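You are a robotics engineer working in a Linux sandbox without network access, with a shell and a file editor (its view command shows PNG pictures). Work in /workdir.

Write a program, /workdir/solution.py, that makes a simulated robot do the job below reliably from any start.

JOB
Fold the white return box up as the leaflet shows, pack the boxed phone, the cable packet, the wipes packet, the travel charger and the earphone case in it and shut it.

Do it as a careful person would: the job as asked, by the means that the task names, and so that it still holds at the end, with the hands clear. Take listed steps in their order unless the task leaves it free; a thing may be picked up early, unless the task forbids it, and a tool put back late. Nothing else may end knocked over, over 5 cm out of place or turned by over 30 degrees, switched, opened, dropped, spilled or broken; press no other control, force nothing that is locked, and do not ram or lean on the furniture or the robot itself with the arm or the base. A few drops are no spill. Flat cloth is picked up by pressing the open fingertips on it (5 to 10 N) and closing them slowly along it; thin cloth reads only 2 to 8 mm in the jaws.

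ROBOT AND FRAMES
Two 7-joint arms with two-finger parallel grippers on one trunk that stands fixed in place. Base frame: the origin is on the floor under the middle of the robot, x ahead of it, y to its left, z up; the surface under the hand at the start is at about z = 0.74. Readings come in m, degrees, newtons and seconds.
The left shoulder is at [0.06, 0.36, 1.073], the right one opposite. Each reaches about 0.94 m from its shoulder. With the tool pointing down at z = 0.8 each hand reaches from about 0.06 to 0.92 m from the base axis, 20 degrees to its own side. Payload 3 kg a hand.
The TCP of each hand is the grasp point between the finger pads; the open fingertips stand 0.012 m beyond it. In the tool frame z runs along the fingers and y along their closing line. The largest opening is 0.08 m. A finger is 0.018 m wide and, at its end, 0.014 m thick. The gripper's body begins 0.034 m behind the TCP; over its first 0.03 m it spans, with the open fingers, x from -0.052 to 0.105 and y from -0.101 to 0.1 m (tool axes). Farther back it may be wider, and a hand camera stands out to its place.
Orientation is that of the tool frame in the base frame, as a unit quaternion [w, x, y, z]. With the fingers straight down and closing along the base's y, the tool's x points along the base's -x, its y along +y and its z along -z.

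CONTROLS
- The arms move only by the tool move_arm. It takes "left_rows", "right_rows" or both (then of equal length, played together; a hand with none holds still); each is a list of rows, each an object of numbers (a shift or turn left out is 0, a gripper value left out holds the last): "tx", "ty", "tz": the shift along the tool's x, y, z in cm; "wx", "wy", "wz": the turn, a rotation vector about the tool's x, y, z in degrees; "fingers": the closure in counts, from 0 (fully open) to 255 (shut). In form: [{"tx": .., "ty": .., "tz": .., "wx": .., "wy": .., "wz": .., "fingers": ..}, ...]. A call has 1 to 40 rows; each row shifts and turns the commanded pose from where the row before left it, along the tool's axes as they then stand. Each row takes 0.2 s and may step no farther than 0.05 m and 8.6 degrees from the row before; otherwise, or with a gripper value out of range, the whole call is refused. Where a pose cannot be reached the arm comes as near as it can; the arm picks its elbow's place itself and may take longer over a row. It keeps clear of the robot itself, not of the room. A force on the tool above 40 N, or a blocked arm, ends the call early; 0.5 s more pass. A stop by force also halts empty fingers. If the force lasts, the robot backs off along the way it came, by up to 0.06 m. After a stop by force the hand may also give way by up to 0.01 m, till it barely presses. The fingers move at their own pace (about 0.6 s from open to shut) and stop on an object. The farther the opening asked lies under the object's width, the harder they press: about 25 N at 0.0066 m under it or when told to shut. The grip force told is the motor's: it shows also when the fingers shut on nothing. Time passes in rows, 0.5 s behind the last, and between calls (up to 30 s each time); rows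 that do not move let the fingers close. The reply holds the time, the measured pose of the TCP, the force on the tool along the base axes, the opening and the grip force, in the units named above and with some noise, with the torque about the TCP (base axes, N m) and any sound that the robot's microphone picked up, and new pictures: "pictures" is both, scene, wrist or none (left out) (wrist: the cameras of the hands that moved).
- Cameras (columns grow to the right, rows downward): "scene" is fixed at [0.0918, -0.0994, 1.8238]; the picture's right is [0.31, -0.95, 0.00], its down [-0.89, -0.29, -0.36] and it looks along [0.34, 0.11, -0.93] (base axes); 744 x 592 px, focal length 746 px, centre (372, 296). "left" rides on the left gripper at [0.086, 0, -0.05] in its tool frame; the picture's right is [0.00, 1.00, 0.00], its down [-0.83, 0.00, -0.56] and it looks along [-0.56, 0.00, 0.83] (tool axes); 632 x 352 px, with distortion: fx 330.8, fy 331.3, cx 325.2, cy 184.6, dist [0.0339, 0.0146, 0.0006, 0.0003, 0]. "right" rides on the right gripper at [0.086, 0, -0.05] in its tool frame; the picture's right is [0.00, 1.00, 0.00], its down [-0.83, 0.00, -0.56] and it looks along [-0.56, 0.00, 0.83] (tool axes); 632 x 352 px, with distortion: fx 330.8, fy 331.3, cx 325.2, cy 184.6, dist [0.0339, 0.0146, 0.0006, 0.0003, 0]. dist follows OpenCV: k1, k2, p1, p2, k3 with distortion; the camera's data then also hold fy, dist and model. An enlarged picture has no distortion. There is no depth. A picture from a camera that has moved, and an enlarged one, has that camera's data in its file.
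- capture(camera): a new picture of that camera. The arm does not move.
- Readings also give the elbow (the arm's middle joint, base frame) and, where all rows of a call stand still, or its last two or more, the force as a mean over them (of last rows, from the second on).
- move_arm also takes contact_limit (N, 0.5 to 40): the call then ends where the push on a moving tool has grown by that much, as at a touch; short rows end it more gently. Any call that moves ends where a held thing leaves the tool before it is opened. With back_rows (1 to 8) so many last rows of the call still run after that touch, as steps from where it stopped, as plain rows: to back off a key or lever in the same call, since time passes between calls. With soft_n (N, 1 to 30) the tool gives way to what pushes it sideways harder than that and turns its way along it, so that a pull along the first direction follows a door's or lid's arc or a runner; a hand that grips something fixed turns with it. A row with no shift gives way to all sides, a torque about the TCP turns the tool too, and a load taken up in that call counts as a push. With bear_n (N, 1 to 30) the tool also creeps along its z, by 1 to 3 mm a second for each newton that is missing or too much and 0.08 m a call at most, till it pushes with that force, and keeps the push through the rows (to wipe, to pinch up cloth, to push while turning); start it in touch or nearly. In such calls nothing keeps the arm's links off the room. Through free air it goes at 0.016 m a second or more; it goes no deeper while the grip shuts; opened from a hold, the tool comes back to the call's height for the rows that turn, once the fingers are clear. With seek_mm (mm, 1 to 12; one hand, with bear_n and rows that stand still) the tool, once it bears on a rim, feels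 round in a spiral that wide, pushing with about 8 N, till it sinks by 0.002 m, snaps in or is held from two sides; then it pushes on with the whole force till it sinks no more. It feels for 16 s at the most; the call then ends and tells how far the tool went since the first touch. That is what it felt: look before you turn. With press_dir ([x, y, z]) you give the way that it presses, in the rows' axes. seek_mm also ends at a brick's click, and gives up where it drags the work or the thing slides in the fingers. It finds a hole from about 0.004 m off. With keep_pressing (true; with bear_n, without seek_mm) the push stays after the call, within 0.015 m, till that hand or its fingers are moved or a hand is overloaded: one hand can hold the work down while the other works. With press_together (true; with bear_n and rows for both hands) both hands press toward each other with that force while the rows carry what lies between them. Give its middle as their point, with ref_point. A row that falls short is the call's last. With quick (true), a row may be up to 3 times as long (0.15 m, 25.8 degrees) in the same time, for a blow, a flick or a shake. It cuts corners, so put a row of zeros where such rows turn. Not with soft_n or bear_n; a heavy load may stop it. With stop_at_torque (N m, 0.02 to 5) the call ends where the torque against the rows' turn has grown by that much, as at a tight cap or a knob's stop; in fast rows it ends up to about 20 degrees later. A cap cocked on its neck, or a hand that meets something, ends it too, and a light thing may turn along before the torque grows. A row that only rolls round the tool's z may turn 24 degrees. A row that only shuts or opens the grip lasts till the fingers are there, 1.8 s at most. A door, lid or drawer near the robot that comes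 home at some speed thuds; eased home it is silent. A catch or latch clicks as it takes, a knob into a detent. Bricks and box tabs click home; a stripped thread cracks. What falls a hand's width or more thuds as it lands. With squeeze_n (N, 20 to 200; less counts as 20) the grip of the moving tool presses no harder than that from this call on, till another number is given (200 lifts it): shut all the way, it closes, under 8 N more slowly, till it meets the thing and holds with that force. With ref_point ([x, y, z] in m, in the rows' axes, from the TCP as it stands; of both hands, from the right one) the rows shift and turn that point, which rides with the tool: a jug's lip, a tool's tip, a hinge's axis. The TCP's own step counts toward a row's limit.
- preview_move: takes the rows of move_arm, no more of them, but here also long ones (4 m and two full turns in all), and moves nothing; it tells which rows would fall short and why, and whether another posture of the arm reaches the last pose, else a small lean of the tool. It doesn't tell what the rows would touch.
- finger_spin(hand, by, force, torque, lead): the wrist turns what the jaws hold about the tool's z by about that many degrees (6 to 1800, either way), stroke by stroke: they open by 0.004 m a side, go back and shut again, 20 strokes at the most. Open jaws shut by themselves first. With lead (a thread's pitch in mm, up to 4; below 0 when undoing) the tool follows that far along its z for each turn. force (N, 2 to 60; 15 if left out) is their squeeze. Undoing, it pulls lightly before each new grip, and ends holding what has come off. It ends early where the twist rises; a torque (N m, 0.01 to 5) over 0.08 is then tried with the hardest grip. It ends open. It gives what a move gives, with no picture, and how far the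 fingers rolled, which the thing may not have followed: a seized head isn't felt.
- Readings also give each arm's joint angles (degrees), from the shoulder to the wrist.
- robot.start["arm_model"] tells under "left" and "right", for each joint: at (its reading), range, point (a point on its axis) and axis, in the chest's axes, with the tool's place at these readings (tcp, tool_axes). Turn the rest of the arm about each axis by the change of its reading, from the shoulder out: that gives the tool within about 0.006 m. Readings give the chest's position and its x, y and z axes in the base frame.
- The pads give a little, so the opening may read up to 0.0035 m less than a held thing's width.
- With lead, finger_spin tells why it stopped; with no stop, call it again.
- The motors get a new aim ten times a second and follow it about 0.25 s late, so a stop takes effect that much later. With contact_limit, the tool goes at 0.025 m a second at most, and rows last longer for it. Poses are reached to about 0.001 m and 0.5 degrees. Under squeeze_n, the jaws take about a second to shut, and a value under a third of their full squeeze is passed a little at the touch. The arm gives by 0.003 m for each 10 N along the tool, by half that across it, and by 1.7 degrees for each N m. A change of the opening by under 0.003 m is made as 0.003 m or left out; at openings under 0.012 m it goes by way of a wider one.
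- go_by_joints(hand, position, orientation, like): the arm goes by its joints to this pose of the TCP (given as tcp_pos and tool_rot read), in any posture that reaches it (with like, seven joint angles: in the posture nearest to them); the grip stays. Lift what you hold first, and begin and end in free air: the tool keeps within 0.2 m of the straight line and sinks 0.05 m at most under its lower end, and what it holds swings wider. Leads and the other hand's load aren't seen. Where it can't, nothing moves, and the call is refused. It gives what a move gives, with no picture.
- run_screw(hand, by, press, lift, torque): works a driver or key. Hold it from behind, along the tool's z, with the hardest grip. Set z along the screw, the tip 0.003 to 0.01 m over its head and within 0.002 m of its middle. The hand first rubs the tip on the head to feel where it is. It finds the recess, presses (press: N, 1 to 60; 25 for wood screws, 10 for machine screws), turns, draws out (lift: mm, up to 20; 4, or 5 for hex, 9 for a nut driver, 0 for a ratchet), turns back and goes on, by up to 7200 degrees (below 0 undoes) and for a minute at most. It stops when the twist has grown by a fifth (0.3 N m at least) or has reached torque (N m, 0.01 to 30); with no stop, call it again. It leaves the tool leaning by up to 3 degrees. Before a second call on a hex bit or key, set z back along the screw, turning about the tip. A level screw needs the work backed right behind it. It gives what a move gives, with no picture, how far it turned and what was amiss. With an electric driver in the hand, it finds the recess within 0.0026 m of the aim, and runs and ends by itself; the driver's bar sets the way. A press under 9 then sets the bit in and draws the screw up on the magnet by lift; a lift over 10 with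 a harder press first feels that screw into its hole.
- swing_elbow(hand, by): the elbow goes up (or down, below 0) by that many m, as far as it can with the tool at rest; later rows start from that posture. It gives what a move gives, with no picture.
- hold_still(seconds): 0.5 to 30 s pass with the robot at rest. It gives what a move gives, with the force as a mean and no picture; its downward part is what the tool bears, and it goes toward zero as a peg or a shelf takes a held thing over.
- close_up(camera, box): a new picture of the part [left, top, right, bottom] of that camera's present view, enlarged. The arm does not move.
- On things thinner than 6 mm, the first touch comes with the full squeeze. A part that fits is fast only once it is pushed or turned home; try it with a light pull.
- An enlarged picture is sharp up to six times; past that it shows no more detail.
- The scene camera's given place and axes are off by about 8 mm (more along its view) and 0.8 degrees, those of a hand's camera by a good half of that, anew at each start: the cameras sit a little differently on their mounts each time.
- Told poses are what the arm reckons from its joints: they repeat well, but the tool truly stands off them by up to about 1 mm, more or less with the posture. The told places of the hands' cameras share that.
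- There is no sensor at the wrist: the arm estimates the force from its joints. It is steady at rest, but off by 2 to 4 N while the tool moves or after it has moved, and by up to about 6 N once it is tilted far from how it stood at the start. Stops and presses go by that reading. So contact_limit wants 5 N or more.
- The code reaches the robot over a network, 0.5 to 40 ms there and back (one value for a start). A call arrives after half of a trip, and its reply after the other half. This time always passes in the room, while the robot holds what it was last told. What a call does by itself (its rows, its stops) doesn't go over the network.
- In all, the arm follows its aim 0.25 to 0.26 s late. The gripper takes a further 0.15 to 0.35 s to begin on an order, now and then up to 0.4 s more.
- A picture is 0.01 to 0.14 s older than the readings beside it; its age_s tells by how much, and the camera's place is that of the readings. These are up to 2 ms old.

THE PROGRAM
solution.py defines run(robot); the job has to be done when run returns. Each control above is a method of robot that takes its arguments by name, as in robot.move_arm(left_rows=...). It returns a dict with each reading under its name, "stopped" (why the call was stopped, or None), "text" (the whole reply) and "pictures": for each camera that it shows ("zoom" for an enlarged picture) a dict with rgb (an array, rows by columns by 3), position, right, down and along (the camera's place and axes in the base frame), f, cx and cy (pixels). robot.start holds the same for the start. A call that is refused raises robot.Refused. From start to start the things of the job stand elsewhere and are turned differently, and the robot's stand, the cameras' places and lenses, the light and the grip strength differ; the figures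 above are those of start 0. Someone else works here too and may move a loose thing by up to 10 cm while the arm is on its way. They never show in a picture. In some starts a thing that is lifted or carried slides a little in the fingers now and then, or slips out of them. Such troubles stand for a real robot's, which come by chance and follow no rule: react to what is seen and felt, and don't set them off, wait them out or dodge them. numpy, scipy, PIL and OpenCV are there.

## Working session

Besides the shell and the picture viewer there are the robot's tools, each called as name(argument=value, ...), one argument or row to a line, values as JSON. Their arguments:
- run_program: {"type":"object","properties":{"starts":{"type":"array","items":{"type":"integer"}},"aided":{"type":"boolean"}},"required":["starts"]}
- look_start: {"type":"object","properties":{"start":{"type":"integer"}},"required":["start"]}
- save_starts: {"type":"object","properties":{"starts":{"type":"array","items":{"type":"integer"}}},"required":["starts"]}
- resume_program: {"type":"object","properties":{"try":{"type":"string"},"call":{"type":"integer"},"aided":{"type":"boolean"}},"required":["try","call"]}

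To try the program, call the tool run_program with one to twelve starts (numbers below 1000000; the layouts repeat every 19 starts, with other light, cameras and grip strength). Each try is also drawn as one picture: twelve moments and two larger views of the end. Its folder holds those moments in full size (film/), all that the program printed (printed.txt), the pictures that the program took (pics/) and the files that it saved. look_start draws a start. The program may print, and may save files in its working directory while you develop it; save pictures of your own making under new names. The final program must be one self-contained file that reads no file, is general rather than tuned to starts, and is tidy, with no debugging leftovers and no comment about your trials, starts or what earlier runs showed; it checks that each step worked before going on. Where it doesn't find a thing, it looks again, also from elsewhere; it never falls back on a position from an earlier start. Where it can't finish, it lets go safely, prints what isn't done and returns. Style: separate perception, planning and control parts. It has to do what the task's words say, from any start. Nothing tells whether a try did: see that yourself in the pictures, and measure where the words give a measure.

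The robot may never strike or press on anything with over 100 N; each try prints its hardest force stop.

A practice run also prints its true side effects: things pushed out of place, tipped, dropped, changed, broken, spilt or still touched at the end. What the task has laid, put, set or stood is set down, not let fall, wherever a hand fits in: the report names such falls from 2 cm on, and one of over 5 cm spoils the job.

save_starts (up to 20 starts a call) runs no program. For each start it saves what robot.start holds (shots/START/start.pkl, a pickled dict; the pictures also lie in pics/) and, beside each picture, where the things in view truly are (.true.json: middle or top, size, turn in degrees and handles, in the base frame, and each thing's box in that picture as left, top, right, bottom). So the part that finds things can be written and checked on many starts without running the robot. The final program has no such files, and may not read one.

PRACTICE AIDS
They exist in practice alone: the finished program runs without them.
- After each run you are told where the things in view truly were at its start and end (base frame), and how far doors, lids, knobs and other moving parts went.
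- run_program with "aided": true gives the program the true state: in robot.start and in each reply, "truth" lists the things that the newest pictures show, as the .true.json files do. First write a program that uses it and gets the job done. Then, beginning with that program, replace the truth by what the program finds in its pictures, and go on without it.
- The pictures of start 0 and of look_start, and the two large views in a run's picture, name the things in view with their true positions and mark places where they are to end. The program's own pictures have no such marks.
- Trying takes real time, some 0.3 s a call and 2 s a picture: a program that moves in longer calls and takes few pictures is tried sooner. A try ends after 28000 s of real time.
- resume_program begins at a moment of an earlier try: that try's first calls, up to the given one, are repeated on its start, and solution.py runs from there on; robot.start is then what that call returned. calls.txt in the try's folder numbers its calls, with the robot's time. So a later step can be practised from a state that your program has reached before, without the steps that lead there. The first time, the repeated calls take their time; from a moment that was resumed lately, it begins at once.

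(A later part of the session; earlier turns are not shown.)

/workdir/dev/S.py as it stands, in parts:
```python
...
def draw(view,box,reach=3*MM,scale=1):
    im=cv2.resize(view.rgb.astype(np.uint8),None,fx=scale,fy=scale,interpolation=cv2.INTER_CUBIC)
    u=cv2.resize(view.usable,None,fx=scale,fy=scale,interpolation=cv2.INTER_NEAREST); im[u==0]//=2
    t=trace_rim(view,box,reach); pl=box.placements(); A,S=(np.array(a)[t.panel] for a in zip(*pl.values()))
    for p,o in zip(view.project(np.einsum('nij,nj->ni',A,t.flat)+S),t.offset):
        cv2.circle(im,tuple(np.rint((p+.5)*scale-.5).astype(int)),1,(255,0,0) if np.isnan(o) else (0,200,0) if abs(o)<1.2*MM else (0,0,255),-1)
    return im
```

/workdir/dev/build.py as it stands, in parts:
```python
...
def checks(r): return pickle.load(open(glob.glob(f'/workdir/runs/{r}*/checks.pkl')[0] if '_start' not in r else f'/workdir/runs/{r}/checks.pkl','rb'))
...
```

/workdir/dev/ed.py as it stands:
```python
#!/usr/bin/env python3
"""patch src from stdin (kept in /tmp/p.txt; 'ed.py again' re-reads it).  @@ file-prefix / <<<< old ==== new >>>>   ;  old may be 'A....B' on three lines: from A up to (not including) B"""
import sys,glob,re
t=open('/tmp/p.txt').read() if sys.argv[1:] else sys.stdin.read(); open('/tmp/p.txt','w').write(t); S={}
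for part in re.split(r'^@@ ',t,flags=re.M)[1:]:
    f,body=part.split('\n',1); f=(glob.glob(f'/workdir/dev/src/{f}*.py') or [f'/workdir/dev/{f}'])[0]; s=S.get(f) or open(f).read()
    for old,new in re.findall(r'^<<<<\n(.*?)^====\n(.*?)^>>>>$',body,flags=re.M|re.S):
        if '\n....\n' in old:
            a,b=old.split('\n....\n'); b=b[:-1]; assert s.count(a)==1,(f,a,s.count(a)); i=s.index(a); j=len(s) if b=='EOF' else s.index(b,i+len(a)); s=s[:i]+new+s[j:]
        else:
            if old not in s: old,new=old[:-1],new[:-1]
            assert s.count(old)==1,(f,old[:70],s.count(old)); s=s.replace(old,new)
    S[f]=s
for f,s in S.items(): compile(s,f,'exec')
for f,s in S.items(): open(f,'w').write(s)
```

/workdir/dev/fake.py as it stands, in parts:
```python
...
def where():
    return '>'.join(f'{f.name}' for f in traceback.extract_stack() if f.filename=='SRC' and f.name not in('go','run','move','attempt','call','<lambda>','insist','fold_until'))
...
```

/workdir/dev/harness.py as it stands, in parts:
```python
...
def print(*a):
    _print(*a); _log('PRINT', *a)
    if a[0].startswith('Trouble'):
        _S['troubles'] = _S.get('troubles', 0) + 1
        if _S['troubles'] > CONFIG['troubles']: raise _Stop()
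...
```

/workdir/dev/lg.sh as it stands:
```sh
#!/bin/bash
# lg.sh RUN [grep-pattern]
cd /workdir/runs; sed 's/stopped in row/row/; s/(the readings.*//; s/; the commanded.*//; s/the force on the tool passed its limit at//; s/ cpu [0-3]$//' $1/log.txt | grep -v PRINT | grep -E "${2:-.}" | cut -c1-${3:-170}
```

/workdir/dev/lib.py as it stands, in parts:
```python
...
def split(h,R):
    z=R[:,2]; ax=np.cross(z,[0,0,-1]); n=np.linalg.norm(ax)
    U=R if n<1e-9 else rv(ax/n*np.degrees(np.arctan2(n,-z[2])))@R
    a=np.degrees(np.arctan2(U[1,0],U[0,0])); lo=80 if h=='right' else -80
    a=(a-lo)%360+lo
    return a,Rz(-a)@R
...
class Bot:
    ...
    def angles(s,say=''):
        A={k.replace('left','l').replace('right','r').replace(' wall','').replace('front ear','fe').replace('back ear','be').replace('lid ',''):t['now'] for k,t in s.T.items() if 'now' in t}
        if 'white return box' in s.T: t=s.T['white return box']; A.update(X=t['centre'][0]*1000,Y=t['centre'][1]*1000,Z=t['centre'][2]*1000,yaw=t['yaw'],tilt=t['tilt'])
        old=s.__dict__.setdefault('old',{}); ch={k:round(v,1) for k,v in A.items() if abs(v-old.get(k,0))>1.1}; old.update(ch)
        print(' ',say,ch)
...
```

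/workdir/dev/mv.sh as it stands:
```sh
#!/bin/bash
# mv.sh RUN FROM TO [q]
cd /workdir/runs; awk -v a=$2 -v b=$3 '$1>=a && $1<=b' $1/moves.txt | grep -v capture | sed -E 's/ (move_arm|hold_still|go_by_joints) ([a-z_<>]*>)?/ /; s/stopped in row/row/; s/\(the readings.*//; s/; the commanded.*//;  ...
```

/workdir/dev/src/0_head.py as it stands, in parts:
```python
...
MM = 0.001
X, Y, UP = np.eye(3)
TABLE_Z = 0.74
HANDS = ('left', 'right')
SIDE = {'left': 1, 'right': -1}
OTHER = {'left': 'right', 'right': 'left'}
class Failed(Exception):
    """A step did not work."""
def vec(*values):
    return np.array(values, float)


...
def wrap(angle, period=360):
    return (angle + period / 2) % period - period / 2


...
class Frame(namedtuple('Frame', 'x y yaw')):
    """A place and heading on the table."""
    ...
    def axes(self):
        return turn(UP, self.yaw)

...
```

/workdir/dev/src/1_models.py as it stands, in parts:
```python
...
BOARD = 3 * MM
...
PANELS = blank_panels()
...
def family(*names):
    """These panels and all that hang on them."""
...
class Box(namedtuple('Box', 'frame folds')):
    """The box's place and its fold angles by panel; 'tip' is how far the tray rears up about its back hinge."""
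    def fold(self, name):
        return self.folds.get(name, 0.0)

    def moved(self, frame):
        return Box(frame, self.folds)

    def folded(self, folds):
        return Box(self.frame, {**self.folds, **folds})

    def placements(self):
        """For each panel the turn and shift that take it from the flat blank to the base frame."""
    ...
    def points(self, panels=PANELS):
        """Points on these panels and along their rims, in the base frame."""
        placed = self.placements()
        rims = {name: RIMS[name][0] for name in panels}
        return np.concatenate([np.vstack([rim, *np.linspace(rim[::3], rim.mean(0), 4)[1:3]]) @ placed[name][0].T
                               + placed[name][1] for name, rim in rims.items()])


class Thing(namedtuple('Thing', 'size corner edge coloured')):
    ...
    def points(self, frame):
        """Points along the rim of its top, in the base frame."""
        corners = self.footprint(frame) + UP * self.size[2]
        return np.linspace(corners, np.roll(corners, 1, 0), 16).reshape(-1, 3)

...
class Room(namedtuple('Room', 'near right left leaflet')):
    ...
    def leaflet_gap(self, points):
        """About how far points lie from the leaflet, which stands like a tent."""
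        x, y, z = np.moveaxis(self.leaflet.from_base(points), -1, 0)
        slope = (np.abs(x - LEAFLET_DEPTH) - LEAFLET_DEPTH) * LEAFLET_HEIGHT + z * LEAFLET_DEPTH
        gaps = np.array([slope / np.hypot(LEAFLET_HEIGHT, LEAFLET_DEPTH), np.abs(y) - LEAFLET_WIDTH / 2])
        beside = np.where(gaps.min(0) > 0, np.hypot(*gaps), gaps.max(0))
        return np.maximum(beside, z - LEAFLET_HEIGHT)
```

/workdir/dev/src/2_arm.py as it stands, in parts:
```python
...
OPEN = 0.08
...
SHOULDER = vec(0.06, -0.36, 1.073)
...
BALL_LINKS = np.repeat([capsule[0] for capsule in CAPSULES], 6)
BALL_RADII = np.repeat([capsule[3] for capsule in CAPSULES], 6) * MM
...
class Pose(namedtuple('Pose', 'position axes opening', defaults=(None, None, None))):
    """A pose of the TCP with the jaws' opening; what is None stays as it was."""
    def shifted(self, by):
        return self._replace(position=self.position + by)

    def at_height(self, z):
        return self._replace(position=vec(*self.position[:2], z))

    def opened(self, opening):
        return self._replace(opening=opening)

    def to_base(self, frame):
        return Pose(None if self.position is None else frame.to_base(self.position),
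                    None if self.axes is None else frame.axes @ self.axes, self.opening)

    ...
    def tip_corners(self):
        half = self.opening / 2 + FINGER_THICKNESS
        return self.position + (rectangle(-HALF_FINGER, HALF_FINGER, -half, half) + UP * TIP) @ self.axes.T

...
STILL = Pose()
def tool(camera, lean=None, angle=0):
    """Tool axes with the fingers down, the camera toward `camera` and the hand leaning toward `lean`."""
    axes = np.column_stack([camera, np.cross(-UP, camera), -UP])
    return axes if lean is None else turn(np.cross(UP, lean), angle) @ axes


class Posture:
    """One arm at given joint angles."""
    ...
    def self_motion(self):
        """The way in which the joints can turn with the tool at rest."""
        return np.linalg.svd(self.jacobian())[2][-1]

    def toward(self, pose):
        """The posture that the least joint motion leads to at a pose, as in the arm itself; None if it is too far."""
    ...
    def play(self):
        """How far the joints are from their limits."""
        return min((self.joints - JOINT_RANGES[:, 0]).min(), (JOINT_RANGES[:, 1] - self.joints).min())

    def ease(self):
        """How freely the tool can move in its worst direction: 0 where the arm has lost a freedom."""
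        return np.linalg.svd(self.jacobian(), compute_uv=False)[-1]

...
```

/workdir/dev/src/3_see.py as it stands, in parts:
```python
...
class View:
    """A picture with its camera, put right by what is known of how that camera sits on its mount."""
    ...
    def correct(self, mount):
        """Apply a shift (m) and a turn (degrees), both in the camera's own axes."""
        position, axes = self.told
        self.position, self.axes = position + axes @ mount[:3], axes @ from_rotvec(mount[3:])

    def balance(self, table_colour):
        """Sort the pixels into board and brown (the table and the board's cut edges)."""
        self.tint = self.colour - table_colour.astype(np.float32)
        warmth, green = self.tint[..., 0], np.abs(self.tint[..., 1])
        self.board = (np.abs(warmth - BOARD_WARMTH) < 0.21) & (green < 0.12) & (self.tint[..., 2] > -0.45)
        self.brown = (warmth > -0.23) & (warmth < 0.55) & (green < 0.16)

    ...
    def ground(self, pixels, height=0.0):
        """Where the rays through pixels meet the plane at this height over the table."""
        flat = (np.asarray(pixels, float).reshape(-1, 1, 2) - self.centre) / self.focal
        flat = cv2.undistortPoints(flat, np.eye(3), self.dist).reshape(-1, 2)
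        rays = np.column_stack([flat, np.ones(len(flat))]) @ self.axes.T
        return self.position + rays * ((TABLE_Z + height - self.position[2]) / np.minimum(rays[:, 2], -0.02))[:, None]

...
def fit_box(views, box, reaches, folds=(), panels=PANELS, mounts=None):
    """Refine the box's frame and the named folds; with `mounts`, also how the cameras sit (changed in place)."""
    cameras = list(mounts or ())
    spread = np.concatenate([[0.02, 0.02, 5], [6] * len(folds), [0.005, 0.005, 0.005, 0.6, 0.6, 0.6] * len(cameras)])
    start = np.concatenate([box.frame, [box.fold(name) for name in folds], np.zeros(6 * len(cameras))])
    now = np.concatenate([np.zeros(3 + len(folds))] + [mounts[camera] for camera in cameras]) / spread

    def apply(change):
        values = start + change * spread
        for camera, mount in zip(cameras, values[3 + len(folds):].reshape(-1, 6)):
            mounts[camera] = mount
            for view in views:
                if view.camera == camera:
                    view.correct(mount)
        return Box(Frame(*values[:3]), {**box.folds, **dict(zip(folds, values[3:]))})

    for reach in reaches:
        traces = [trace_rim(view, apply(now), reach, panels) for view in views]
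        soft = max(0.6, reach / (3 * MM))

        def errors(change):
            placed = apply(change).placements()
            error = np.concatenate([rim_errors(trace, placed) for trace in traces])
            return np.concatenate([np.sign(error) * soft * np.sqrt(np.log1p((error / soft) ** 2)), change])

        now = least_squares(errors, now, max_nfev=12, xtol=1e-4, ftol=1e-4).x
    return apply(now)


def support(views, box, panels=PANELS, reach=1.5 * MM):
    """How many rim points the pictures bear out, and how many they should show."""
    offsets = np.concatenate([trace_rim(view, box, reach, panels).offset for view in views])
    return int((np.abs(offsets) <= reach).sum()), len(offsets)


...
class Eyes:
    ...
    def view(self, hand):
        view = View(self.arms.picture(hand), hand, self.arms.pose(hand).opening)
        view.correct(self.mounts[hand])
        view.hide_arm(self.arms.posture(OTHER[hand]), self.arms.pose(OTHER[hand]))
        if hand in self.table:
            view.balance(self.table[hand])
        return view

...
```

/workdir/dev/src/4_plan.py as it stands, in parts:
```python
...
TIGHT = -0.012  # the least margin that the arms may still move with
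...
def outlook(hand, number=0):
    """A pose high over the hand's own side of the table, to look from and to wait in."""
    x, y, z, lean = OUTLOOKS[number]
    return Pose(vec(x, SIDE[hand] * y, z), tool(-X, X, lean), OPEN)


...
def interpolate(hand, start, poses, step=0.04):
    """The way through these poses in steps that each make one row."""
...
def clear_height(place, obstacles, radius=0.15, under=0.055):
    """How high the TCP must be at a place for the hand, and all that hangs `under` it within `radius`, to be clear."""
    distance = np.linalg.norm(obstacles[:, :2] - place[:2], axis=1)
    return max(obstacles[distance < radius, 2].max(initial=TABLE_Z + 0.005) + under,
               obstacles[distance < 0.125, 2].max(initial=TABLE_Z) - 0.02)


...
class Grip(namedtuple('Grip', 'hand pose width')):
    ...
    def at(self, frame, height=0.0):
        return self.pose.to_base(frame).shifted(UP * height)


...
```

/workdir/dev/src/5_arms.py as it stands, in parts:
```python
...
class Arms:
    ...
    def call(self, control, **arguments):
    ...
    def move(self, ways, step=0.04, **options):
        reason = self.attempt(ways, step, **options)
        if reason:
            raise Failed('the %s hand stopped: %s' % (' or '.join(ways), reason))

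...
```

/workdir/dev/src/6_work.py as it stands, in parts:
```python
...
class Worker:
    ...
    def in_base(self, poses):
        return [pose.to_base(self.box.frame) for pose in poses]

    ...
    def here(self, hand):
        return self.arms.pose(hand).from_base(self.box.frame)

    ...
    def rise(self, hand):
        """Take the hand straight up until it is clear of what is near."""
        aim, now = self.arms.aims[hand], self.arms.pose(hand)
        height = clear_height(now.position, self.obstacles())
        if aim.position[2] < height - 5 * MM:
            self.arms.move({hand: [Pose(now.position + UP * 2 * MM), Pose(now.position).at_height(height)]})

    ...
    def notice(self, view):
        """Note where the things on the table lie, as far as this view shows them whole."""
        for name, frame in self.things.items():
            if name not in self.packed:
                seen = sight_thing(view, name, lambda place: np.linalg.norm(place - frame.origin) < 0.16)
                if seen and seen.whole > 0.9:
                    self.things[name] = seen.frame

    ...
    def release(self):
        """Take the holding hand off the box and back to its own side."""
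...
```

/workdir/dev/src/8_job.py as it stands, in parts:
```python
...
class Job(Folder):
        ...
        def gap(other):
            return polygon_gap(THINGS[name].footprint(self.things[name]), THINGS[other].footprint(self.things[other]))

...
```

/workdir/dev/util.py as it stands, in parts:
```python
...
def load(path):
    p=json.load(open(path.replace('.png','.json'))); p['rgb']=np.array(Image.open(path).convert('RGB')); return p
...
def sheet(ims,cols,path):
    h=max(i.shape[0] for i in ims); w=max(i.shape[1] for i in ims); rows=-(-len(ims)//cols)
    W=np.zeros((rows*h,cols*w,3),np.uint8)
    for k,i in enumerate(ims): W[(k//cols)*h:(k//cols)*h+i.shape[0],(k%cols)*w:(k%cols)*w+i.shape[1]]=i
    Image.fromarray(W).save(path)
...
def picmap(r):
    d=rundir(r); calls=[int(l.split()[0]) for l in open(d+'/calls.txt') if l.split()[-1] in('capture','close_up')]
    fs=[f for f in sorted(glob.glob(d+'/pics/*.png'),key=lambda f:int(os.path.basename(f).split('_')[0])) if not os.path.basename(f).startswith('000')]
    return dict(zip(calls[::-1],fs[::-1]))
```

```bash
cd /workdir/dev; cat util.py S.py pv.py
```

```text
import json,pickle,numpy as np,cv2
from PIL import Image
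def load(path):
    p=json.load(open(path.replace('.png','.json'))); p['rgb']=np.array(Image.open(path).convert('RGB')); return p
def project(p,P):
    P=np.asarray(P,float); d=P-np.array(p['position'])
    z=d@np.array(p['along']); x=d@np.array(p['right'])/z; y=d@np.array(p['down'])/z
    if p.get('dist') is not None:
        k1,k2,p1,p2,k3=p['dist']; r2=x*x+y*y; g=1+k1*r2+k2*r2*r2+k3*r2**3
        x,y=x*g+2*p1*x*y+p2*(r2+2*x*x),y*g+p1*(r2+2*y*y)+2*p2*x*y
    return np.stack([p['cx']+p['f']*x,p['cy']+p.get('fy',p['f'])*y],-1)
def topview(p,z=0.74,xr=(0.15,1.15),yr=(-0.85,0.65),res=0.002):
    xs=np.arange(xr[1],xr[0],-res); ys=np.arange(yr[1],yr[0],-res)
    X,Y=np.meshgrid(xs,ys,indexing='ij')
    uv=project(p,np.stack([X,Y,np.full_like(X,z)],-1)).astype(np.float32)
    return cv2.remap(p['rgb'],uv[...,0]-0.5,uv[...,1]-0.5,cv2.INTER_LINEAR)
def truth(s):
    T={}
    for c in ['scene','left','right']:
        for t in json.load(open(f'/workdir/shots/{s}/pics/000_{c}.true.json'))['things']: T[t['name']]=t
    return T
def sheet(ims,cols,path):
    h=max(i.shape[0] for i in ims); w=max(i.shape[1] for i in ims); rows=-(-len(ims)//cols)
    W=np.zeros((rows*h,cols*w,3),np.uint8)
    for k,i in enumerate(ims): W[(k//cols)*h:(k//cols)*h+i.shape[0],(k%cols)*w:(k%cols)*w+i.shape[1]]=i
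    Image.fromarray(W).save(path)
import glob,os
def rundir(r): return f'/workdir/runs/{r}'
def picmap(r):
    d=rundir(r); calls=[int(l.split()[0]) for l in open(d+'/calls.txt') if l.split()[-1] in('capture','close_up')]
    fs=[f for f in sorted(glob.glob(d+'/pics/*.png'),key=lambda f:int(os.path.basename(f).split('_')[0])) if not os.path.basename(f).startswith('000')]
    return dict(zip(calls[::-1],fs[::-1]))
import glob,sys,json,os
sys.path.insert(0,'/workdir/dev')
import util
exec(compile(''.join(open(f).read() for f in sorted(glob.glob('/workdir/dev/src/*.py'))),'SRC','exec'))
np.set_printoptions(precision=3,suppress=True,linewidth=200)
def draw(view,box,reach=3*MM,scale=1):
    im=cv2.resize(view.rgb.astype(np.uint8),None,fx=scale,fy=scale,interpolation=cv2.INTER_CUBIC)
    u=cv2.resize(view.usable,None,fx=scale,fy=scale,interpolation=cv2.INTER_NEAREST); im[u==0]//=2
    t=trace_rim(view,box,reach); pl=box.placements(); A,S=(np.array(a)[t.panel] for a in zip(*pl.values()))
    for p,o in zip(view.project(np.einsum('nij,nj->ni',A,t.flat)+S),t.offset):
        cv2.circle(im,tuple(np.rint((p+.5)*scale-.5).astype(int)),1,(255,0,0) if np.isnan(o) else (0,200,0) if abs(o)<1.2*MM else (0,0,255),-1)
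    return im
#!/usr/bin/env python3
# pv.py RUN cols scale CALL... (call numbers of captures; fN = film frame) -> pics/s.png
import sys; sys.path.insert(0,'/workdir/dev')
from util import *
run,cols,sc=sys.argv[1],int(sys.argv[2]),float(sys.argv[3]); ims=[]
for a in sys.argv[4:]:
    r=run
    if ':' in a: r,a=a.split(':')
    f=sorted(glob.glob(rundir(r)+'/film/*.png'))[int(a[1:])] if a[0]=='f' else picmap(r)[int(a)]
    im=np.array(Image.open(f).convert('RGB')); k=sc*632/im.shape[1]; im=cv2.resize(im,None,fx=k,fy=k,interpolation=cv2.INTER_AREA)
    cv2.putText(im,a,(3,14),0,0.5,(255,255,0),1); ims.append(im)
sheet(ims,cols,'/workdir/pics/s.png')
```

```bash
cd /workdir/dev; python3 ed.py <<'E'
@@ 3
<<<<
def scan_folds(views, box, names, panels):
....
def search_box(
====
def scan_folds(views, box, spans, panels):
    """The box with some folds at the angles, within their spans, which the pictures of these panels bear out best.

    Angles near the expected ones are tried first. None if the pictures bear out no angle of a wide span.
    """
    def score(guess):
        found, due = support(views, guess, panels, 2.5 * MM)
        return found - 0.3 * (due - found) - 0.05 * sum(abs(guess.fold(name) - box.fold(name)) for name in spans)

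    for spread, share in ((10, 0.6), (180, 0.35)):
        grid = [np.arange(max(low, box.fold(name) - spread), min(high, box.fold(name) + spread) + 1, 2)
                for name, (low, high) in spans.items()]
        best = max((box.folded(dict(zip(spans, angles))) for angles in itertools.product(*grid)), key=score)
        found, due = support(views, best, panels, 2.5 * MM)
        if found > max(7, share * due):
            return best
    return box if all(high - low < 30 for low, high in spans.values()) else None


>>>>
<<<<
def locate_box(views, box, unsure=()):
....
# ---- the table and the leaflet ----
====
def locate_box(views, box, spans=None):
    """The box near where it was, or None. The folds in `spans` may lie anywhere between their two angles."""
    spans = spans or {}
    chains = [('front', 'inner'), ('back', 'lid')]
    chains += [(name,) for name in PANELS if name not in sum(chains, ())]
    groups = [group for group in ([name for name in chain if name in spans] for chain in chains) if group]
    for far in (False, True):
        guess = box
        if far:
            x, y, yaw = box.frame
            shifts = np.arange(-0.13, 0.13, 0.005)
            guess = search_box(views, box, x + shifts, y + shifts, yaw + np.arange(-45, 46, 2))
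        guess = fit_box(views, guess, (8 * MM, 3 * MM), panels=set(PANELS) - family(*spans))
        for i, names in enumerate(groups):
            panels = family(*names) - family(*sum(groups[i + 1:], []))
            guess = guess and scan_folds(views, guess, {name: spans[name] for name in names}, panels)
        if guess:
            guess = fit_box(views, guess, (3 * MM, 2 * MM), spans)
            found, due = support(views, guess)
            if found > max(25, 0.4 * due):
                return guess
    return None


>>>>
<<<<
[0.02, 0.02, 5], [6] * len(folds)
====
[0.02, 0.02, 5], [2] * len(folds)
>>>>
E
cat > t_look.py <<'E'
#!/usr/bin/env python3
"""t_look.py RUN... : replay the box looks of old runs with the present code"""
import pickle,zlib,time,sys
from S import *
PN={('side',1):'right side',('side',-1):'left side','front':'front wall','top':'wall top','inner':'inner wall','back':'back wall','lid':'lid','flap':'lid flap',('wing',1):'right lid wing',('wing',-1):'left lid wing'}
for k,a in((1,'right'),(-1,'left')):
    for e,b in((1,'back'),(-1,'front')): PN['ear',k,e]=a+' '+b+' ear'
short=lambda n:n if isinstance(n,str) else n[0]+''.join('+' if k>0 else '-' for k in n[1:])
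def views_of(run,rec,pm={}):
    if run not in pm: pm[run]=util.picmap(run)
    out=[]
    for n,cam,mount,table,us in rec['views']:
        v=View(util.load(pm[run][n]),cam); v.correct(mount); v.usable=np.frombuffer(zlib.decompress(us),np.uint8).reshape(v.usable.shape).copy(); v.balance(table); out.append(v)
    return out
def looks(run,kind='box'): return [r for r in pickle.load(open(f'/workdir/runs/{run}/looks.pkl','rb')) if r['kind']==kind]
def tf(rec,n):
    t=rec['truth'].get('white return box '+PN[n]); return t.get('now') if t else None
def err(rec,b):
    t=rec['truth']['white return box']; c=b.placements()['floor']; c=c[0]@vec(0,0,.0015)+c[1]
    return np.append(((c-t['centre'])@b.frame.axes)[:2]*1000,wrap(b.frame.yaw-t['yaw']))
def guess_old(rec):
    folds=dict(rec['box'][1]); spans={}
    for n in PN:
        t=tf(rec,n)
        if n in rec['ranges']:
            e=folds.get(n,0); old={'side':0,'wing':0,'ear':-15}.get(n[0],0) if n not in('back','lid') else e
            spans[n]=(min(old,e)-10,max(old,e)+12)
        elif t is not None and n in folds and not folds.get('tip') and rec['n']-rec['truth']['white return box '+PN[n]]['n']<1: folds[n]=t+np.random.uniform(-2,2)
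        elif n[0]=='ear' and folds.get(n,0)>60: folds[n]=90
    return Box(Frame(*rec['box'][0]),folds),spans
if __name__=='__main__':
  for run in sys.argv[1:]:
    E=[]; np.random.seed(0)
    for rec in looks(run):
        b0,spans=guess_old(rec) if not isinstance(rec['ranges'],dict) else (Box(Frame(*rec['box'][0]),rec['box'][1]),rec['ranges'])
        t0=time.time(); b=locate_box(views_of(run,rec),b0,spans)
        if not b: print(run,rec['n'],'NOT FOUND',[short(n) for n in spans]); continue
        e=err(rec,b); E.append(e); bad=[(short(n),round(b.fold(n)),tf(rec,n)) for n in spans if tf(rec,n) is not None and abs(b.fold(n)-tf(rec,n))>4]
        if bad or np.abs(e[:2]).max()>2.2 or abs(e[2])>1 or time.time()-t0>5: print(run,rec['n'],e.round(1),*bad,'%.0fs'%(time.time()-t0))
    print(run,len(E),'rms',np.sqrt(np.mean(np.square(E),0)).round(2))
E
export OMP_NUM_THREADS=1; python3 t_look.py 052_start6 052_start9 052_start17 > /tmp/a.txt & python3 t_look.py 052_start8 052_start13 051_start2 > /tmp/b.txt; wait; cat /tmp/a.txt /tmp/b.txt | sed 's/_start/:/'
```

```text
052:6 190 [-0.1 -4.9  0.3] 0s
052:6 291 NOT FOUND ['ear++']
052:6 301 NOT FOUND ['ear-+']
052:6 346 [-0.3  0.4 -0.3] ('back', 20, -0.1) 1s
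052:6 370 [ 0.3  2.5 -0.7] 0s
052:6 387 [0.4 2.3 0.1] 0s
052:6 435 NOT FOUND []
052:6 440 NOT FOUND []
052:6 442 NOT FOUND []
052:6 42 rms [0.42 1.19 0.29]
052:9 241 [0.2 5.  0.5] 0s
052:9 271 [ 0.1 -1.   1.3] 0s
052:9 283 [0.9 2.7 0.4] 0s
052:9 28 rms [0.42 1.21 0.53]
052:17 85 NOT FOUND ['side+']
052:17 160 [0.8 2.2 0.6] 0s
052:17 15 rms [0.52 0.9  0.34]
052:8 205 [ 0.8 -2.7  0.2] 1s
052:8 210 [ 0.3 -2.7  0.2] 0s
052:8 216 [0.3 3.3 0.2] 0s
052:8 222 [ 0.5 -3.1  0.2] 0s
052:8 248 [ 0.3 -5.6  0.3] ('front', 59, 89.6) 0s
052:8 296 [ 0.  -5.9  0.4] ('front', 60, 89.5) 0s
052:8 319 NOT FOUND ['ear++']
052:8 330 NOT FOUND ['ear-+']
052:8 387 [-2.9  0.2  0.1] 0s
052:8 397 [4.6 5.7 0.1] ('wing+', -8, 8.0) 0s
052:8 416 [1.3 2.2 0.3] 0s
052:8 458 [ 0.7  2.2 -0.2] 0s
052:8 45 rms [0.97 2.01 0.32]
052:13 129 [ 0.4 -3.   0.1] 0s
052:13 193 [-0.3 -5.1  0.6] 0s
052:13 217 [-0.8  2.5  0.5] 0s
052:13 229 [-0.4 -2.7  0.4] 0s
052:13 253 [-0.3 -2.4  0.3] 0s
052:13 25 rms [0.36 1.65 0.44]
051:2 186 [-1.2  0.8  0.2] ('inner', 18, 12.0) 0s
051:2 226 NOT FOUND []
051:2 255 [-5.7 -5.1  0.2] ('front', 63, 89.6) 0s
051:2 277 NOT FOUND ['ear-+']
051:2 287 NOT FOUND ['ear++']
051:2 332 NOT FOUND ['back']
051:2 340 NOT FOUND []
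051:2 346 NOT FOUND []
051:2 349 NOT FOUND []
051:2 351 NOT FOUND []
051:2 29 rms [1.35 1.37 0.3 ]
```

```bash
cd /workdir/dev; cat > t_show.py <<'E'
#!/usr/bin/env python3
"""t_show.py [true] RUN:N ... overlay of the fit (or the truth) -> pics/s.png"""
from t_look import *
ims=[]; a=sys.argv[1:]; true=a[0]=='true'; a=a[true:]
for x in a:
    run,n=x.split(':'); run=run.replace('_','_start'); rec=[r for r in looks(run) if r['n']==int(n)][0]; V=views_of(run,rec)
    b0,spans=guess_old(rec) if not isinstance(rec['ranges'],dict) else (Box(Frame(*rec['box'][0]),rec['box'][1]),rec['ranges'])
    b=locate_box(V,b0,spans) or b0
    if true:
        t=rec['truth']['white return box']; b=b.folded({n:tf(rec,n) for n in PN if tf(rec,n) is not None and not(n=='back' and b.fold('tip'))})
        if not b.fold('tip'): b=b.moved(Frame(*t['centre'][:2],t['yaw']))
    im=draw(V[-1],b); cv2.putText(im,x,(3,14),0,0.5,(255,255,0),1); ims.append(im)
util.sheet(ims,2,'/workdir/pics/s.png')
E
python3 t_show.py true 052_6:190 052_13:193 052_8:248 052_6:291 052_17:85 052_8:397
```

```text
(no output)
```

View /workdir/pics/s.png

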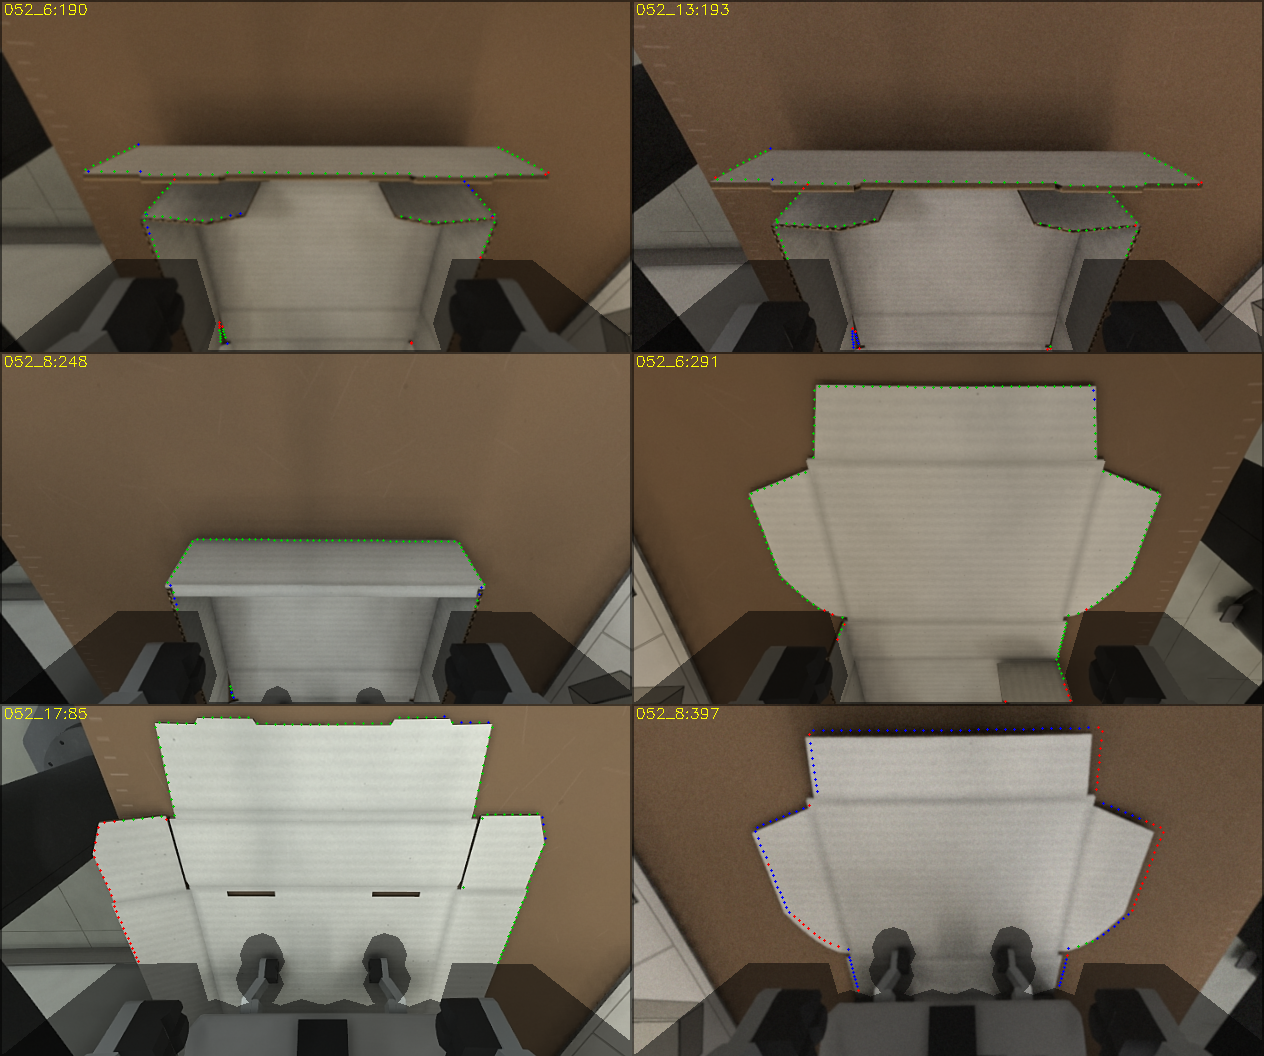

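```bash
cd /workdir/dev; python3 ed.py <<'E'
@@ 3
<<<<
        self.tint = self.board = self.brown = None
====
        self.tint = self.board = self.brown = None
        self.table_edge = -np.inf
>>>>
<<<<
    change = ~shifted(brown, -1) & brown & shifted(board, -3) & shifted(board, -4) & shifted(usable, -4)
====
    light, over_floor = view.at(view.colour[..., 2], line), view.ground(pixel)[:, :1] < view.table_edge + 4 * MM
    brown |= over_floor & rim.on_table[:, None] & (np.abs(light - shifted(light, -3)) > 0.15)
    change = ~shifted(brown, -1) & brown & shifted(board, -3) & shifted(board, -4) & shifted(usable, -4)
>>>>
<<<<
def fit_box(views, box, reaches, folds=(), panels=PANELS, mounts=None):
    """Refine the box's frame and the named folds; with `mounts`, also how the cameras sit (changed in place)."""
====
def fit_box(views, box, reaches, folds=(), panels=PANELS, mounts=None, anchor=None):
    """Refine the box's frame and the named folds; with `mounts`, also how the cameras sit (changed in place).

    The frame stays at `anchor` in the ways in which the pictures do not speak against it.
    """
    def tempered(error, soft):
        return np.sign(error) * soft * np.sqrt(np.log1p((error / soft) ** 2))

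>>>>
<<<<
            return np.concatenate([np.sign(error) * soft * np.sqrt(np.log1p((error / soft) ** 2)), change])
====
            drift = np.subtract((start + change * spread)[:3], anchor) / (0.6 * MM, 0.6 * MM, 0.2) if anchor else []
            return np.concatenate([tempered(error, soft), change, tempered(np.array(drift), 2.5)])
>>>>
<<<<
[0.02, 0.02, 5], [2] * len(folds)
====
[0.02, 0.02, 5], [2.5] * len(folds)
>>>>
<<<<
        guess = fit_box(views, guess, (8 * MM, 3 * MM), panels=set(PANELS) - family(*spans))
====
        anchor = None if far else box.frame
        guess = fit_box(views, guess, (8 * MM, 3 * MM), [name for name in loose if name in sure], sure, anchor=anchor)
>>>>
<<<<
            guess = fit_box(views, guess, (3 * MM, 2 * MM), spans)
            found, due = support(views, guess)
            if found > max(25, 0.4 * due):
                return guess
====
            guess = guess.folded({name: box.fold(name) for name in loose})
            guess = fit_box(views, guess, (3 * MM, 2 * MM), [*spans, *loose], anchor=anchor)
            found, due = support(views, guess)
            if found > max(25, 0.4 * due):
                return guess.folded({name: box.fold(name) for name in loose})
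>>>>
<<<<
    spans = spans or {}
====
    spans = spans or {}
    sure, loose = set(PANELS) - family(*spans), [name for name in box.folds if name not in (*spans, 'top')]
>>>>
<<<<
        self.table = {}
====
        self.table, self.table_edge = {}, -np.inf
>>>>
<<<<
        view.correct(self.mounts[hand])
====
        view.correct(self.mounts[hand])
        view.table_edge = self.table_edge
>>>>
@@ t_look.py
<<<<
v.balance(table); out.append(v)
====
v.balance(table); v.table_edge=pickle.load(open(f'/workdir/runs/{run}/checks.pkl','rb'))[-1]['room'][0]; out.append(v)
>>>>
<<<<
    return Box(Frame(*rec['box'][0]),folds),spans
====
    t=rec['truth']['white return box']; fr=Frame(*rec['box'][0])
    if not folds.get('tip'): fr=Frame(*(np.array(t['centre'][:2])+np.random.normal(0,.0007,2)+float(os.environ.get('OFF',0))*MM*np.random.choice([-1,1],2)),t['yaw']+np.random.normal(0,.3))
    return Box(fr,folds),spans
>>>>
E
export OMP_NUM_THREADS=1; python3 t_look.py 052_start6 052_start9 052_start17 052_start8 052_start13 > /tmp/a.txt & OFF=12 python3 t_look.py 052_start6 052_start9 052_start17 052_start13 > /tmp/b.txt; wait; cat /tmp/a.txt | sed 's/_start/:/'; echo; sed 's/_start/:/' /tmp/b.txt | grep -v "NOT F"
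```

```text
052:6 291 NOT FOUND ['ear++']
052:6 301 NOT FOUND ['ear-+']
052:6 346 [ 0.2  0.4 -0.1] ('back', 20, -0.1) 1s
052:6 435 NOT FOUND []
052:6 440 NOT FOUND []
052:6 442 NOT FOUND []
052:6 42 rms [0.35 0.91 0.26]
052:9 28 rms [0.42 0.55 0.45]
052:17 160 [0.6 2.2 0.5] 0s
052:17 16 rms [0.58 0.88 0.31]
052:8 319 NOT FOUND ['ear++']
052:8 330 NOT FOUND ['ear-+']
052:8 45 rms [0.5  1.08 0.31]
052:13 129 [ 0.9 -3.  -0.1] 0s
052:13 25 rms [0.41 0.78 0.4 ]

052:6 184 [ 12.5 -11.6   0.3] ('front', 57, 46.0) ('inner', 37, 27.1) 5s
052:6 346 [ 0.7  0.6 -0.1] ('back', 20, -0.1) 1s
052:6 42 rms [1.98 2.04 0.29]
052:9 97 [ -0.4 -11.8   0.2] 0s
052:9 143 [ 1.2 10.9  0.3] 0s
052:9 227 [11.4 12.   0.5] ('front', 37, 46.6) ('inner', 38, 29.1) 5s
052:9 235 [11.7  2.2  0.4] 0s
052:9 259 [-1.6 -2.9  0.4] 0s
052:9 28 rms [3.15 3.89 0.45]
052:17 160 [0.8 2.2 0.6] 0s
052:17 16 rms [0.61 0.89 0.33]
052:13 129 [ 1.3 -3.1 -0.2] 1s
052:13 184 [ 12.6 -11.5   0.5] ('front', 56, 46.0) ('inner', 35, 27.9) 5s
052:13 25 rms [2.56 2.48 0.45]
```

```bash
cd /workdir/dev; python3 - <<'E'
import pickle
for s in (3,6,8,9,13,17):
    r=pickle.load(open(f'/workdir/runs/052_start{s}/checks.pkl','rb'))[-1]['room']; pickle.dump(r,open(f'/workdir/shots/room_{s}.pkl','wb'))
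E
python3 ed.py <<'E'
@@ 2
<<<<
    def jacobian(self):
====
    def pose(self, opening=OPEN):
        return Pose(self.tcp * self.mirror, self.turns[-1] * np.outer(self.mirror, self.mirror), opening)

    def jacobian(self):
>>>>
<<<<
    @classmethod
    def solve(cls, hand, pose):
....
    @property
    def twist(self):
====
    @classmethod
    def solve(cls, hand, pose):
        """A plain posture that reaches a pose, or None."""
        x, y, _ = pose.position * vec(1, -SIDE[hand], 1) - SHOULDER
        bearing = np.degrees(np.arctan2(y, x))
        roll = bearing - np.degrees(np.arctan2(SIDE[hand] * pose.axes[1, 0], -pose.axes[0, 0]))
        return cls(hand, [bearing, 15, 0, 120, 0, 45, wrap(roll + 45) - 45]).toward(pose)

    @classmethod
    def all_for(cls, hand, pose):
        """The postures that reach a pose within the joints' ranges, as the elbow swings either way."""
        plain = cls.solve(hand, pose)
        found = [plain] if plain else []
        for sign in (1, -1) if plain else ():
            posture, onward = plain, sign * plain.self_motion()
            for _ in range(22):
                motion = posture.self_motion()
                onward = motion * np.sign(motion @ onward)
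                posture = cls(hand, posture.joints + 12 * onward).toward(pose)
                if not posture or abs(posture.twist) > 90:
                    break
                found.append(posture)
        found = [cls(hand, [*posture.joints[:6], wrap(posture.joints[6] + 45) - 45]) for posture in found]
        return [posture for posture in found if posture.play() > 0]

>>>>
@@ 4
<<<<
def skim(hand, way_points, obstacles, step=0.04, **load):
....
# ======================================================================================
# Planning: the folds
====
def joint_steps(postures, step):
    """The way through these postures, with no joint turning farther than `step` at a time."""
    return [Posture(a.hand, joints) for a, b in zip(postures, postures[1:])
            for joints in np.linspace(a.joints, b.joints, 2 + int(np.abs(b.joints - a.joints).max() / step))[1:]]


class Planner:
    """Finds postures and ways that keep the arms off the wall, the leaflet and each other.

    Each comes with its margin: the room to spare, which is below 0 where there is less than is wanted.
    """

    def __init__(self, room):
        self.room = room

    def clearance(self, posture, other):
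        balls = posture.balls()
        gaps = np.linalg.norm(balls[:, None] - other.balls(), axis=2) - BALL_RADII[:, None] - BALL_RADII
        return min((gaps - np.where(np.outer(BALL_LINKS == 6, BALL_LINKS == 6), 0.01, 0.024)).min(),
                   (balls[:, 1] - BALL_RADII).min() - self.room.right - 0.008,
                   (self.room.leaflet_gap(balls) - BALL_RADII).min())

    def follow(self, posture, rows, other, enough):
        """The least margin on the way through these rows, down to `enough`; a degree at a joint counts as 2 mm."""
        least = np.inf
        for row in rows:
            posture = posture.toward(row)
            if not posture:
                return -np.inf
            least = min(least, self.clearance(posture, other), (posture.play() - 8) * 2 * MM, (posture.ease() - 0.06) * 0.4)
            if least < enough:
                break
        return least

    def posture_for(self, hand, poses, other=None, twist=0):
        """The posture in which to begin these poses, as near `twist` as leaves room for them all, and its margin."""
        other = other or Posture.solve(OTHER[hand], outlook(OTHER[hand]))
        rows, best = poses[:1], (None, 2 * TIGHT)
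        for row in interpolate(hand, poses[0], poses, 0.02):
            if np.abs(row.position - rows[-1].position).max() > 0.008 or np.abs(row.axes - rows[-1].axes).max() > 0.05:
                rows.append(row)
        for posture in sorted(Posture.all_for(hand, poses[0]), key=lambda posture: abs(posture.twist - twist)):
            margin = min(0, self.follow(posture, rows, other, best[1] + MM / 2))
            if margin > best[1] + MM / 2 or margin == 0:
                best = posture, margin
            if margin == 0:
                break
        return best

    def room_for(self, hand, poses, other=None):
        return self.posture_for(hand, poses, other)[1]

    def trip(self, start, end, other, obstacles):
        """Postures for the empty hand to pass on the way from one to another, and the margin on that way."""
        def margin(posture):
            pose, balls = posture.pose(), posture.balls()
            near = obstacles[np.linalg.norm(obstacles - pose.position, axis=1) < 0.3]
            gaps = [pose.gap(near), (np.linalg.norm(near[::5, None] - balls, axis=2) - BALL_RADII).min()] if len(near) else []
            tips = pose.tip_corners()
            return min(self.clearance(posture, other), self.room.leaflet_gap(tips).min() - 0.01,
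                       tips[:, 2].min() - TABLE_Z - 0.03, pose.position[0] - 0.25, min(gaps, default=1) - 0.02)

        def detours():
            yield []
            for shift in (UP * 0.06, vec(-0.05, 0, 0.06), vec(0, 0.08 * SIDE[start.hand], 0.06), vec(-0.05, 0, 0.15)):
                first, last = (posture.toward(posture.pose().shifted(shift)) for posture in (start, end))
                yield from ([first], [last], [first, last])
            hub = Pose(vec(min(0.52, self.room.leaflet.x - 0.2), SIDE[start.hand] * 0.26, TABLE_Z + 0.25), end.pose().axes)
            for posture in sorted(Posture.all_for(start.hand, hub), key=lambda posture: abs(posture.twist))[:12:2]:
                yield from ([posture], [start.toward(start.pose().shifted(UP * 0.06)), posture])

        wanted, best = min(0, margin(start) - 2 * MM, margin(end) - 2 * MM), (None, -np.inf)
        for detour in detours():
            if all(posture and posture.play() > 2 for posture in detour):
                way = [start, *detour, end]
                least = min(map(margin, joint_steps(way, 5))) - wanted
                best = max(best, (way, least), key=lambda choice: choice[1])
                if least >= 0:
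                    break
        return best


>>>>
<<<<
    return skim(grip.hand, [pose.at_height(TABLE_Z) for pose in way_points], obstacles, 0.025,
                radius=radius, under=grip.pose.position[2] + 0.012)
====
    rows = interpolate(grip.hand, way_points[0], way_points, 0.025)
    heights = [clear_height(row.position, obstacles, radius, grip.pose.position[2] + 0.012) for row in rows]
    heights = [max(h - 0.025 * max(0, abs(i - j) - 1) for j, h in enumerate(heights)) for i in range(len(rows))]
    return [row.at_height(height).opened(None) for row, height in zip(rows, heights)]
>>>>
<<<<
class Hold(namedtuple('Hold', 'y z camera lean force twist')):
    """Where and how hard the open fingertips press the box down; the hand leans toward its camera's side."""
====
class Hold(namedtuple('Hold', 'y z camera lean force twist watch')):
    """Where and how hard the open fingertips press the box down, and at which y the other hand watches.

    The hand leans toward its camera's side.
    """
>>>>
<<<<
ON_FLOOR = Hold(0, BOARD, Y, 25, 27, 55)
....
def side_edge(
====
ON_FLOOR = Hold(0, BOARD, Y, 25, 26, 55, -0.13)
ON_REAR_FLOOR = Hold(0.04, BOARD, Y, 25, 26, 55, -0.13)
ON_LID = Hold(0.165, BOARD, Y, 15, 25, 40, -0.13)
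ON_LID_ROOT = Hold(0.159, BOARD, -Y, 25, 26, 55, 0.29)
ON_WALL = Hold(-0.078, 0.057, -Y, 0, 28, 45, 0.16)
ON_WALL_LEANING = Hold(-0.08, 0.056, -Y, 35, 25, 30, 0.2)


>>>>
@@ 5
<<<<
    def swing(self, chain):
....
EOF
====
    def swing(self, way, pose):
        """Take an arm by its joints through postures, the last of which puts the hand at `pose`."""
        hand, postures = way[0].hand, joint_steps(way, 50)
        if pose.opening is not None and abs(pose.opening - self.pose(hand).opening) > 2 * MM:
            self.move({hand: [STILL.opened(pose.opening)]})
        for posture in postures:
            aim = pose if posture is postures[-1] else posture.pose()
            quaternion = np.roll(Rotation.from_matrix(aim.axes).as_quat(), 1)
            reply = self.call('go_by_joints', hand=hand, position=aim.position.tolist(),
                              orientation=quaternion.tolist(), like=posture.joints.tolist())
            self.aims[hand] = (self.pose(hand) if reply['stopped'] else aim).opened(None)
            if reply['stopped']:
                raise Failed('the %s arm stopped: %s' % (hand, reply['stopped']))
>>>>
<<<<
        self.adrift = set()  # hands whose aim is known only roughly, since a stop
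====
>>>>
<<<<
                self.aims, self.adrift = {hand: self.pose(hand).opened(None) for hand in HANDS}, set(HANDS)
====
                self.aims = {hand: self.pose(hand).opened(None) for hand in HANDS}
>>>>
@@ 6
<<<<
        self.things, self.packed = {}, []
====
        self.things, self.packed, self.spans = {}, [], {}
>>>>
<<<<
    def plan_trip(self, hand, poses, twist):
....
    def approach(
====
    def travel(self, hand, poses, twist=0):
        """Go through free air to above the first of these poses, into a posture that suits them all."""
        obstacles, other = self.obstacles(), self.arms.posture(OTHER[hand])
        first, last = (pose.at_height(max(clear_height(pose.position, obstacles), pose.position[2]))
                       for pose in (poses[0], Pose(poses[-1].position)))
        posture, margin = self.planner.posture_for(hand, [first, *poses, last], other, twist)
        if margin < TIGHT:
            raise Failed('the %s arm has no room there' % hand)
        self.rise(hand)
        way, margin = self.planner.trip(self.arms.posture(hand), posture, other, obstacles)
        if margin < TIGHT:
            raise Failed('the %s arm finds no way there' % hand)
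        self.arms.swing(way, first)

>>>>
<<<<
    def retire(self, hand, number=0):
....
    def let_go(self):
====
    def visit(self, hand, pose, twist=0):
        """Travel to a pose in free air, unless the hand is there."""
        now = self.arms.pose(hand)
        if np.linalg.norm(now.position - pose.position) > 0.012 or np.abs(now.axes - pose.axes).max() > 0.05:
            self.travel(hand, [pose], twist)

    def retire(self, hand, number=0):
        self.visit(hand, outlook(hand, number))

    def watch(self, hand, spot=None):
        """Go to where the hand's camera sees the box from the hand's own side, or a raised lid from the near side."""
        spot, slope = spot or self.held, self.box.fold('back') + self.box.fold('lid')
        place, camera = (-0.13 * Y, -Y) if hand == self.front_hand else ((spot.watch if spot else 0.2) * Y, Y)
        if hand == self.lid_hand and slope > 12:
            place, camera = (0.29 if slope < 45 else 0.16) * Y + 0.04 * self.near, self.near
        height = max(0.16, self.box.points()[:, 2].max() - TABLE_Z + 0.06)
        self.visit(hand, Pose(place + UP * height, tool(camera), OPEN).to_base(self.box.frame), 30)

>>>>
<<<<
    def look(self, hand, expected=(), move=True):
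....
    def press(self, hand, spot):
====
    def expect(self, folds):
        """Note the angles that some folds are about to get; until the next look they may be anywhere on the way."""
        self.spans = {name: (min(angle, self.box.fold(name)) - 10, max(angle, self.box.fold(name)) + 12)
                      for name, angle in folds.items()}
        self.expected = folds

    def look(self, *hands):
        """Find the box anew from where these hands are, and if need be from other places."""
        springy = ['back', 'lid'] * ('back' in self.box.folds and not self.box.fold('tip'))
        spans = {**{name: (self.box.fold(name) - 12, self.box.fold(name) + 12) for name in springy}, **self.spans}
        guess = self.box.folded(self.expected if self.spans else {})
        views, start = [self.eyes.view(hand) for hand in hands], self.here(hands[0]).opened(OPEN)
        for shift in (self.near * 0.07 + UP * 0.06, -self.near * 0.06 + UP * 0.06, UP * 0.16, None):
            found = locate_box(views, guess, spans)
            if found:
                self.box, self.spans = found, {}
                return self.notice(views[0])
            other = self.arms.posture(OTHER[hands[0]])
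            if shift is not None and self.planner.room_for(hands[0], self.in_base([start.shifted(shift)]), other) >= 0:
                self.approach(hands[0], [start.shifted(shift)])
                views.append(self.eyes.view(hands[0]))
        raise Failed('the box is not in sight')

    def inspect(self, spot=None):
        """Look at the box with both hands, each from its own side."""
        self.release()
        for hand in (self.lid_hand, self.front_hand):
            self.watch(hand, spot if spot and hand != self.holder(spot) else None)
        self.look(self.lid_hand, self.front_hand)

    # ---- holding the box down ----

    def holder(self, spot):
        return self.lid_hand if spot.camera[1] > 0 else self.front_hand

    def hold(self, spot):
        """Press the box down with one hand, watched by the other, which is returned."""
        def stayed():
            self.look(worker)
            return np.linalg.norm(self.box.frame.origin - frame.origin) < 8 * MM

        hand = self.holder(spot)
        worker = OTHER[hand]
        for _ in range(3):
            if self.held is not spot:
                self.inspect(spot)
                frame = self.box.frame
                self.approach(hand, [spot.pose()], spot.twist)
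                if stayed():
                    self.press(hand, spot)
                    if not stayed():
                        self.release()
            if self.held is spot:
                return worker
        raise Failed('the box does not stay under the hand')

>>>>
<<<<
            hand = self.lid_hand if self.held.camera[1] > 0 else self.front_hand
            lid_was_down = self.box.fold('tip')
====
            hand, lid_was_down = self.holder(self.held), self.box.fold('tip')
>>>>
@@ harness.py
<<<<
 adrift=set(j.arms.adrift),
====
 spans=dict(j.spans), expected=getattr(j, 'expected', {}),
>>>>
<<<<
; j.arms.adrift = s['adrift']
====
; j.spans, j.expected = s.get('spans', {}), s.get('expected', {})
>>>>
E
grep -n "self.look(\|self.watch(\|has_room\|room_for" src/7* src/8*
```

```text
src/7_fold.py:43:            self.look(hand, {name: 20})
src/7_fold.py:58:            self.look(hand, {name: angle + 4})
src/7_fold.py:80:            self.look(hand, {name: 90})
src/7_fold.py:97:            self.look(hand, {'front': 44, 'inner': 30})
src/7_fold.py:122:            self.look(hand, {'front': 90})
src/7_fold.py:135:            self.look(hand)
src/7_fold.py:154:            self.look(hand, {'back': 36, 'lid': 20})
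src/7_fold.py:183:        self.look(front, {'back': 90, 'lid': 90})
src/8_job.py:37:                if self.planner.room_for(hand, [pose], self.arms.posture(OTHER[hand])) >= 0:
src/8_job.py:69:    def has_room(self, hand, poses, least=0.0):
src/8_job.py:71:        return self.planner.room_for(hand, poses, Posture.solve(OTHER[hand], outlook(OTHER[hand]))) >= least
src/8_job.py:77:        if self.has_room(grip.hand, [start], least) and self.has_room(grip.hand, [end], least):
src/8_job.py:79:                if self.has_room(grip.hand, [start.shifted(UP * HOVER), start, *path, end], least):
src/8_job.py:102:            return any(self.has_room(hand, [grip.at(place)]) for grip in grips(name, place, hand, [SLOTS[name].span]))
src/8_job.py:108:                   if self.has_room(grip.hand, [grip.at(frame, self.floor_under(frame))], TIGHT / 2)]
src/8_job.py:159:                self.look(hand, move=False)
src/8_job.py:223:            margin = min(self.planner.room_for(hand, [pose.to_base(frame) for frame in frames])
src/8_job.py:258:            self.watch(hand)
src/8_job.py:259:        self.look(self.front_hand, move=False)
```

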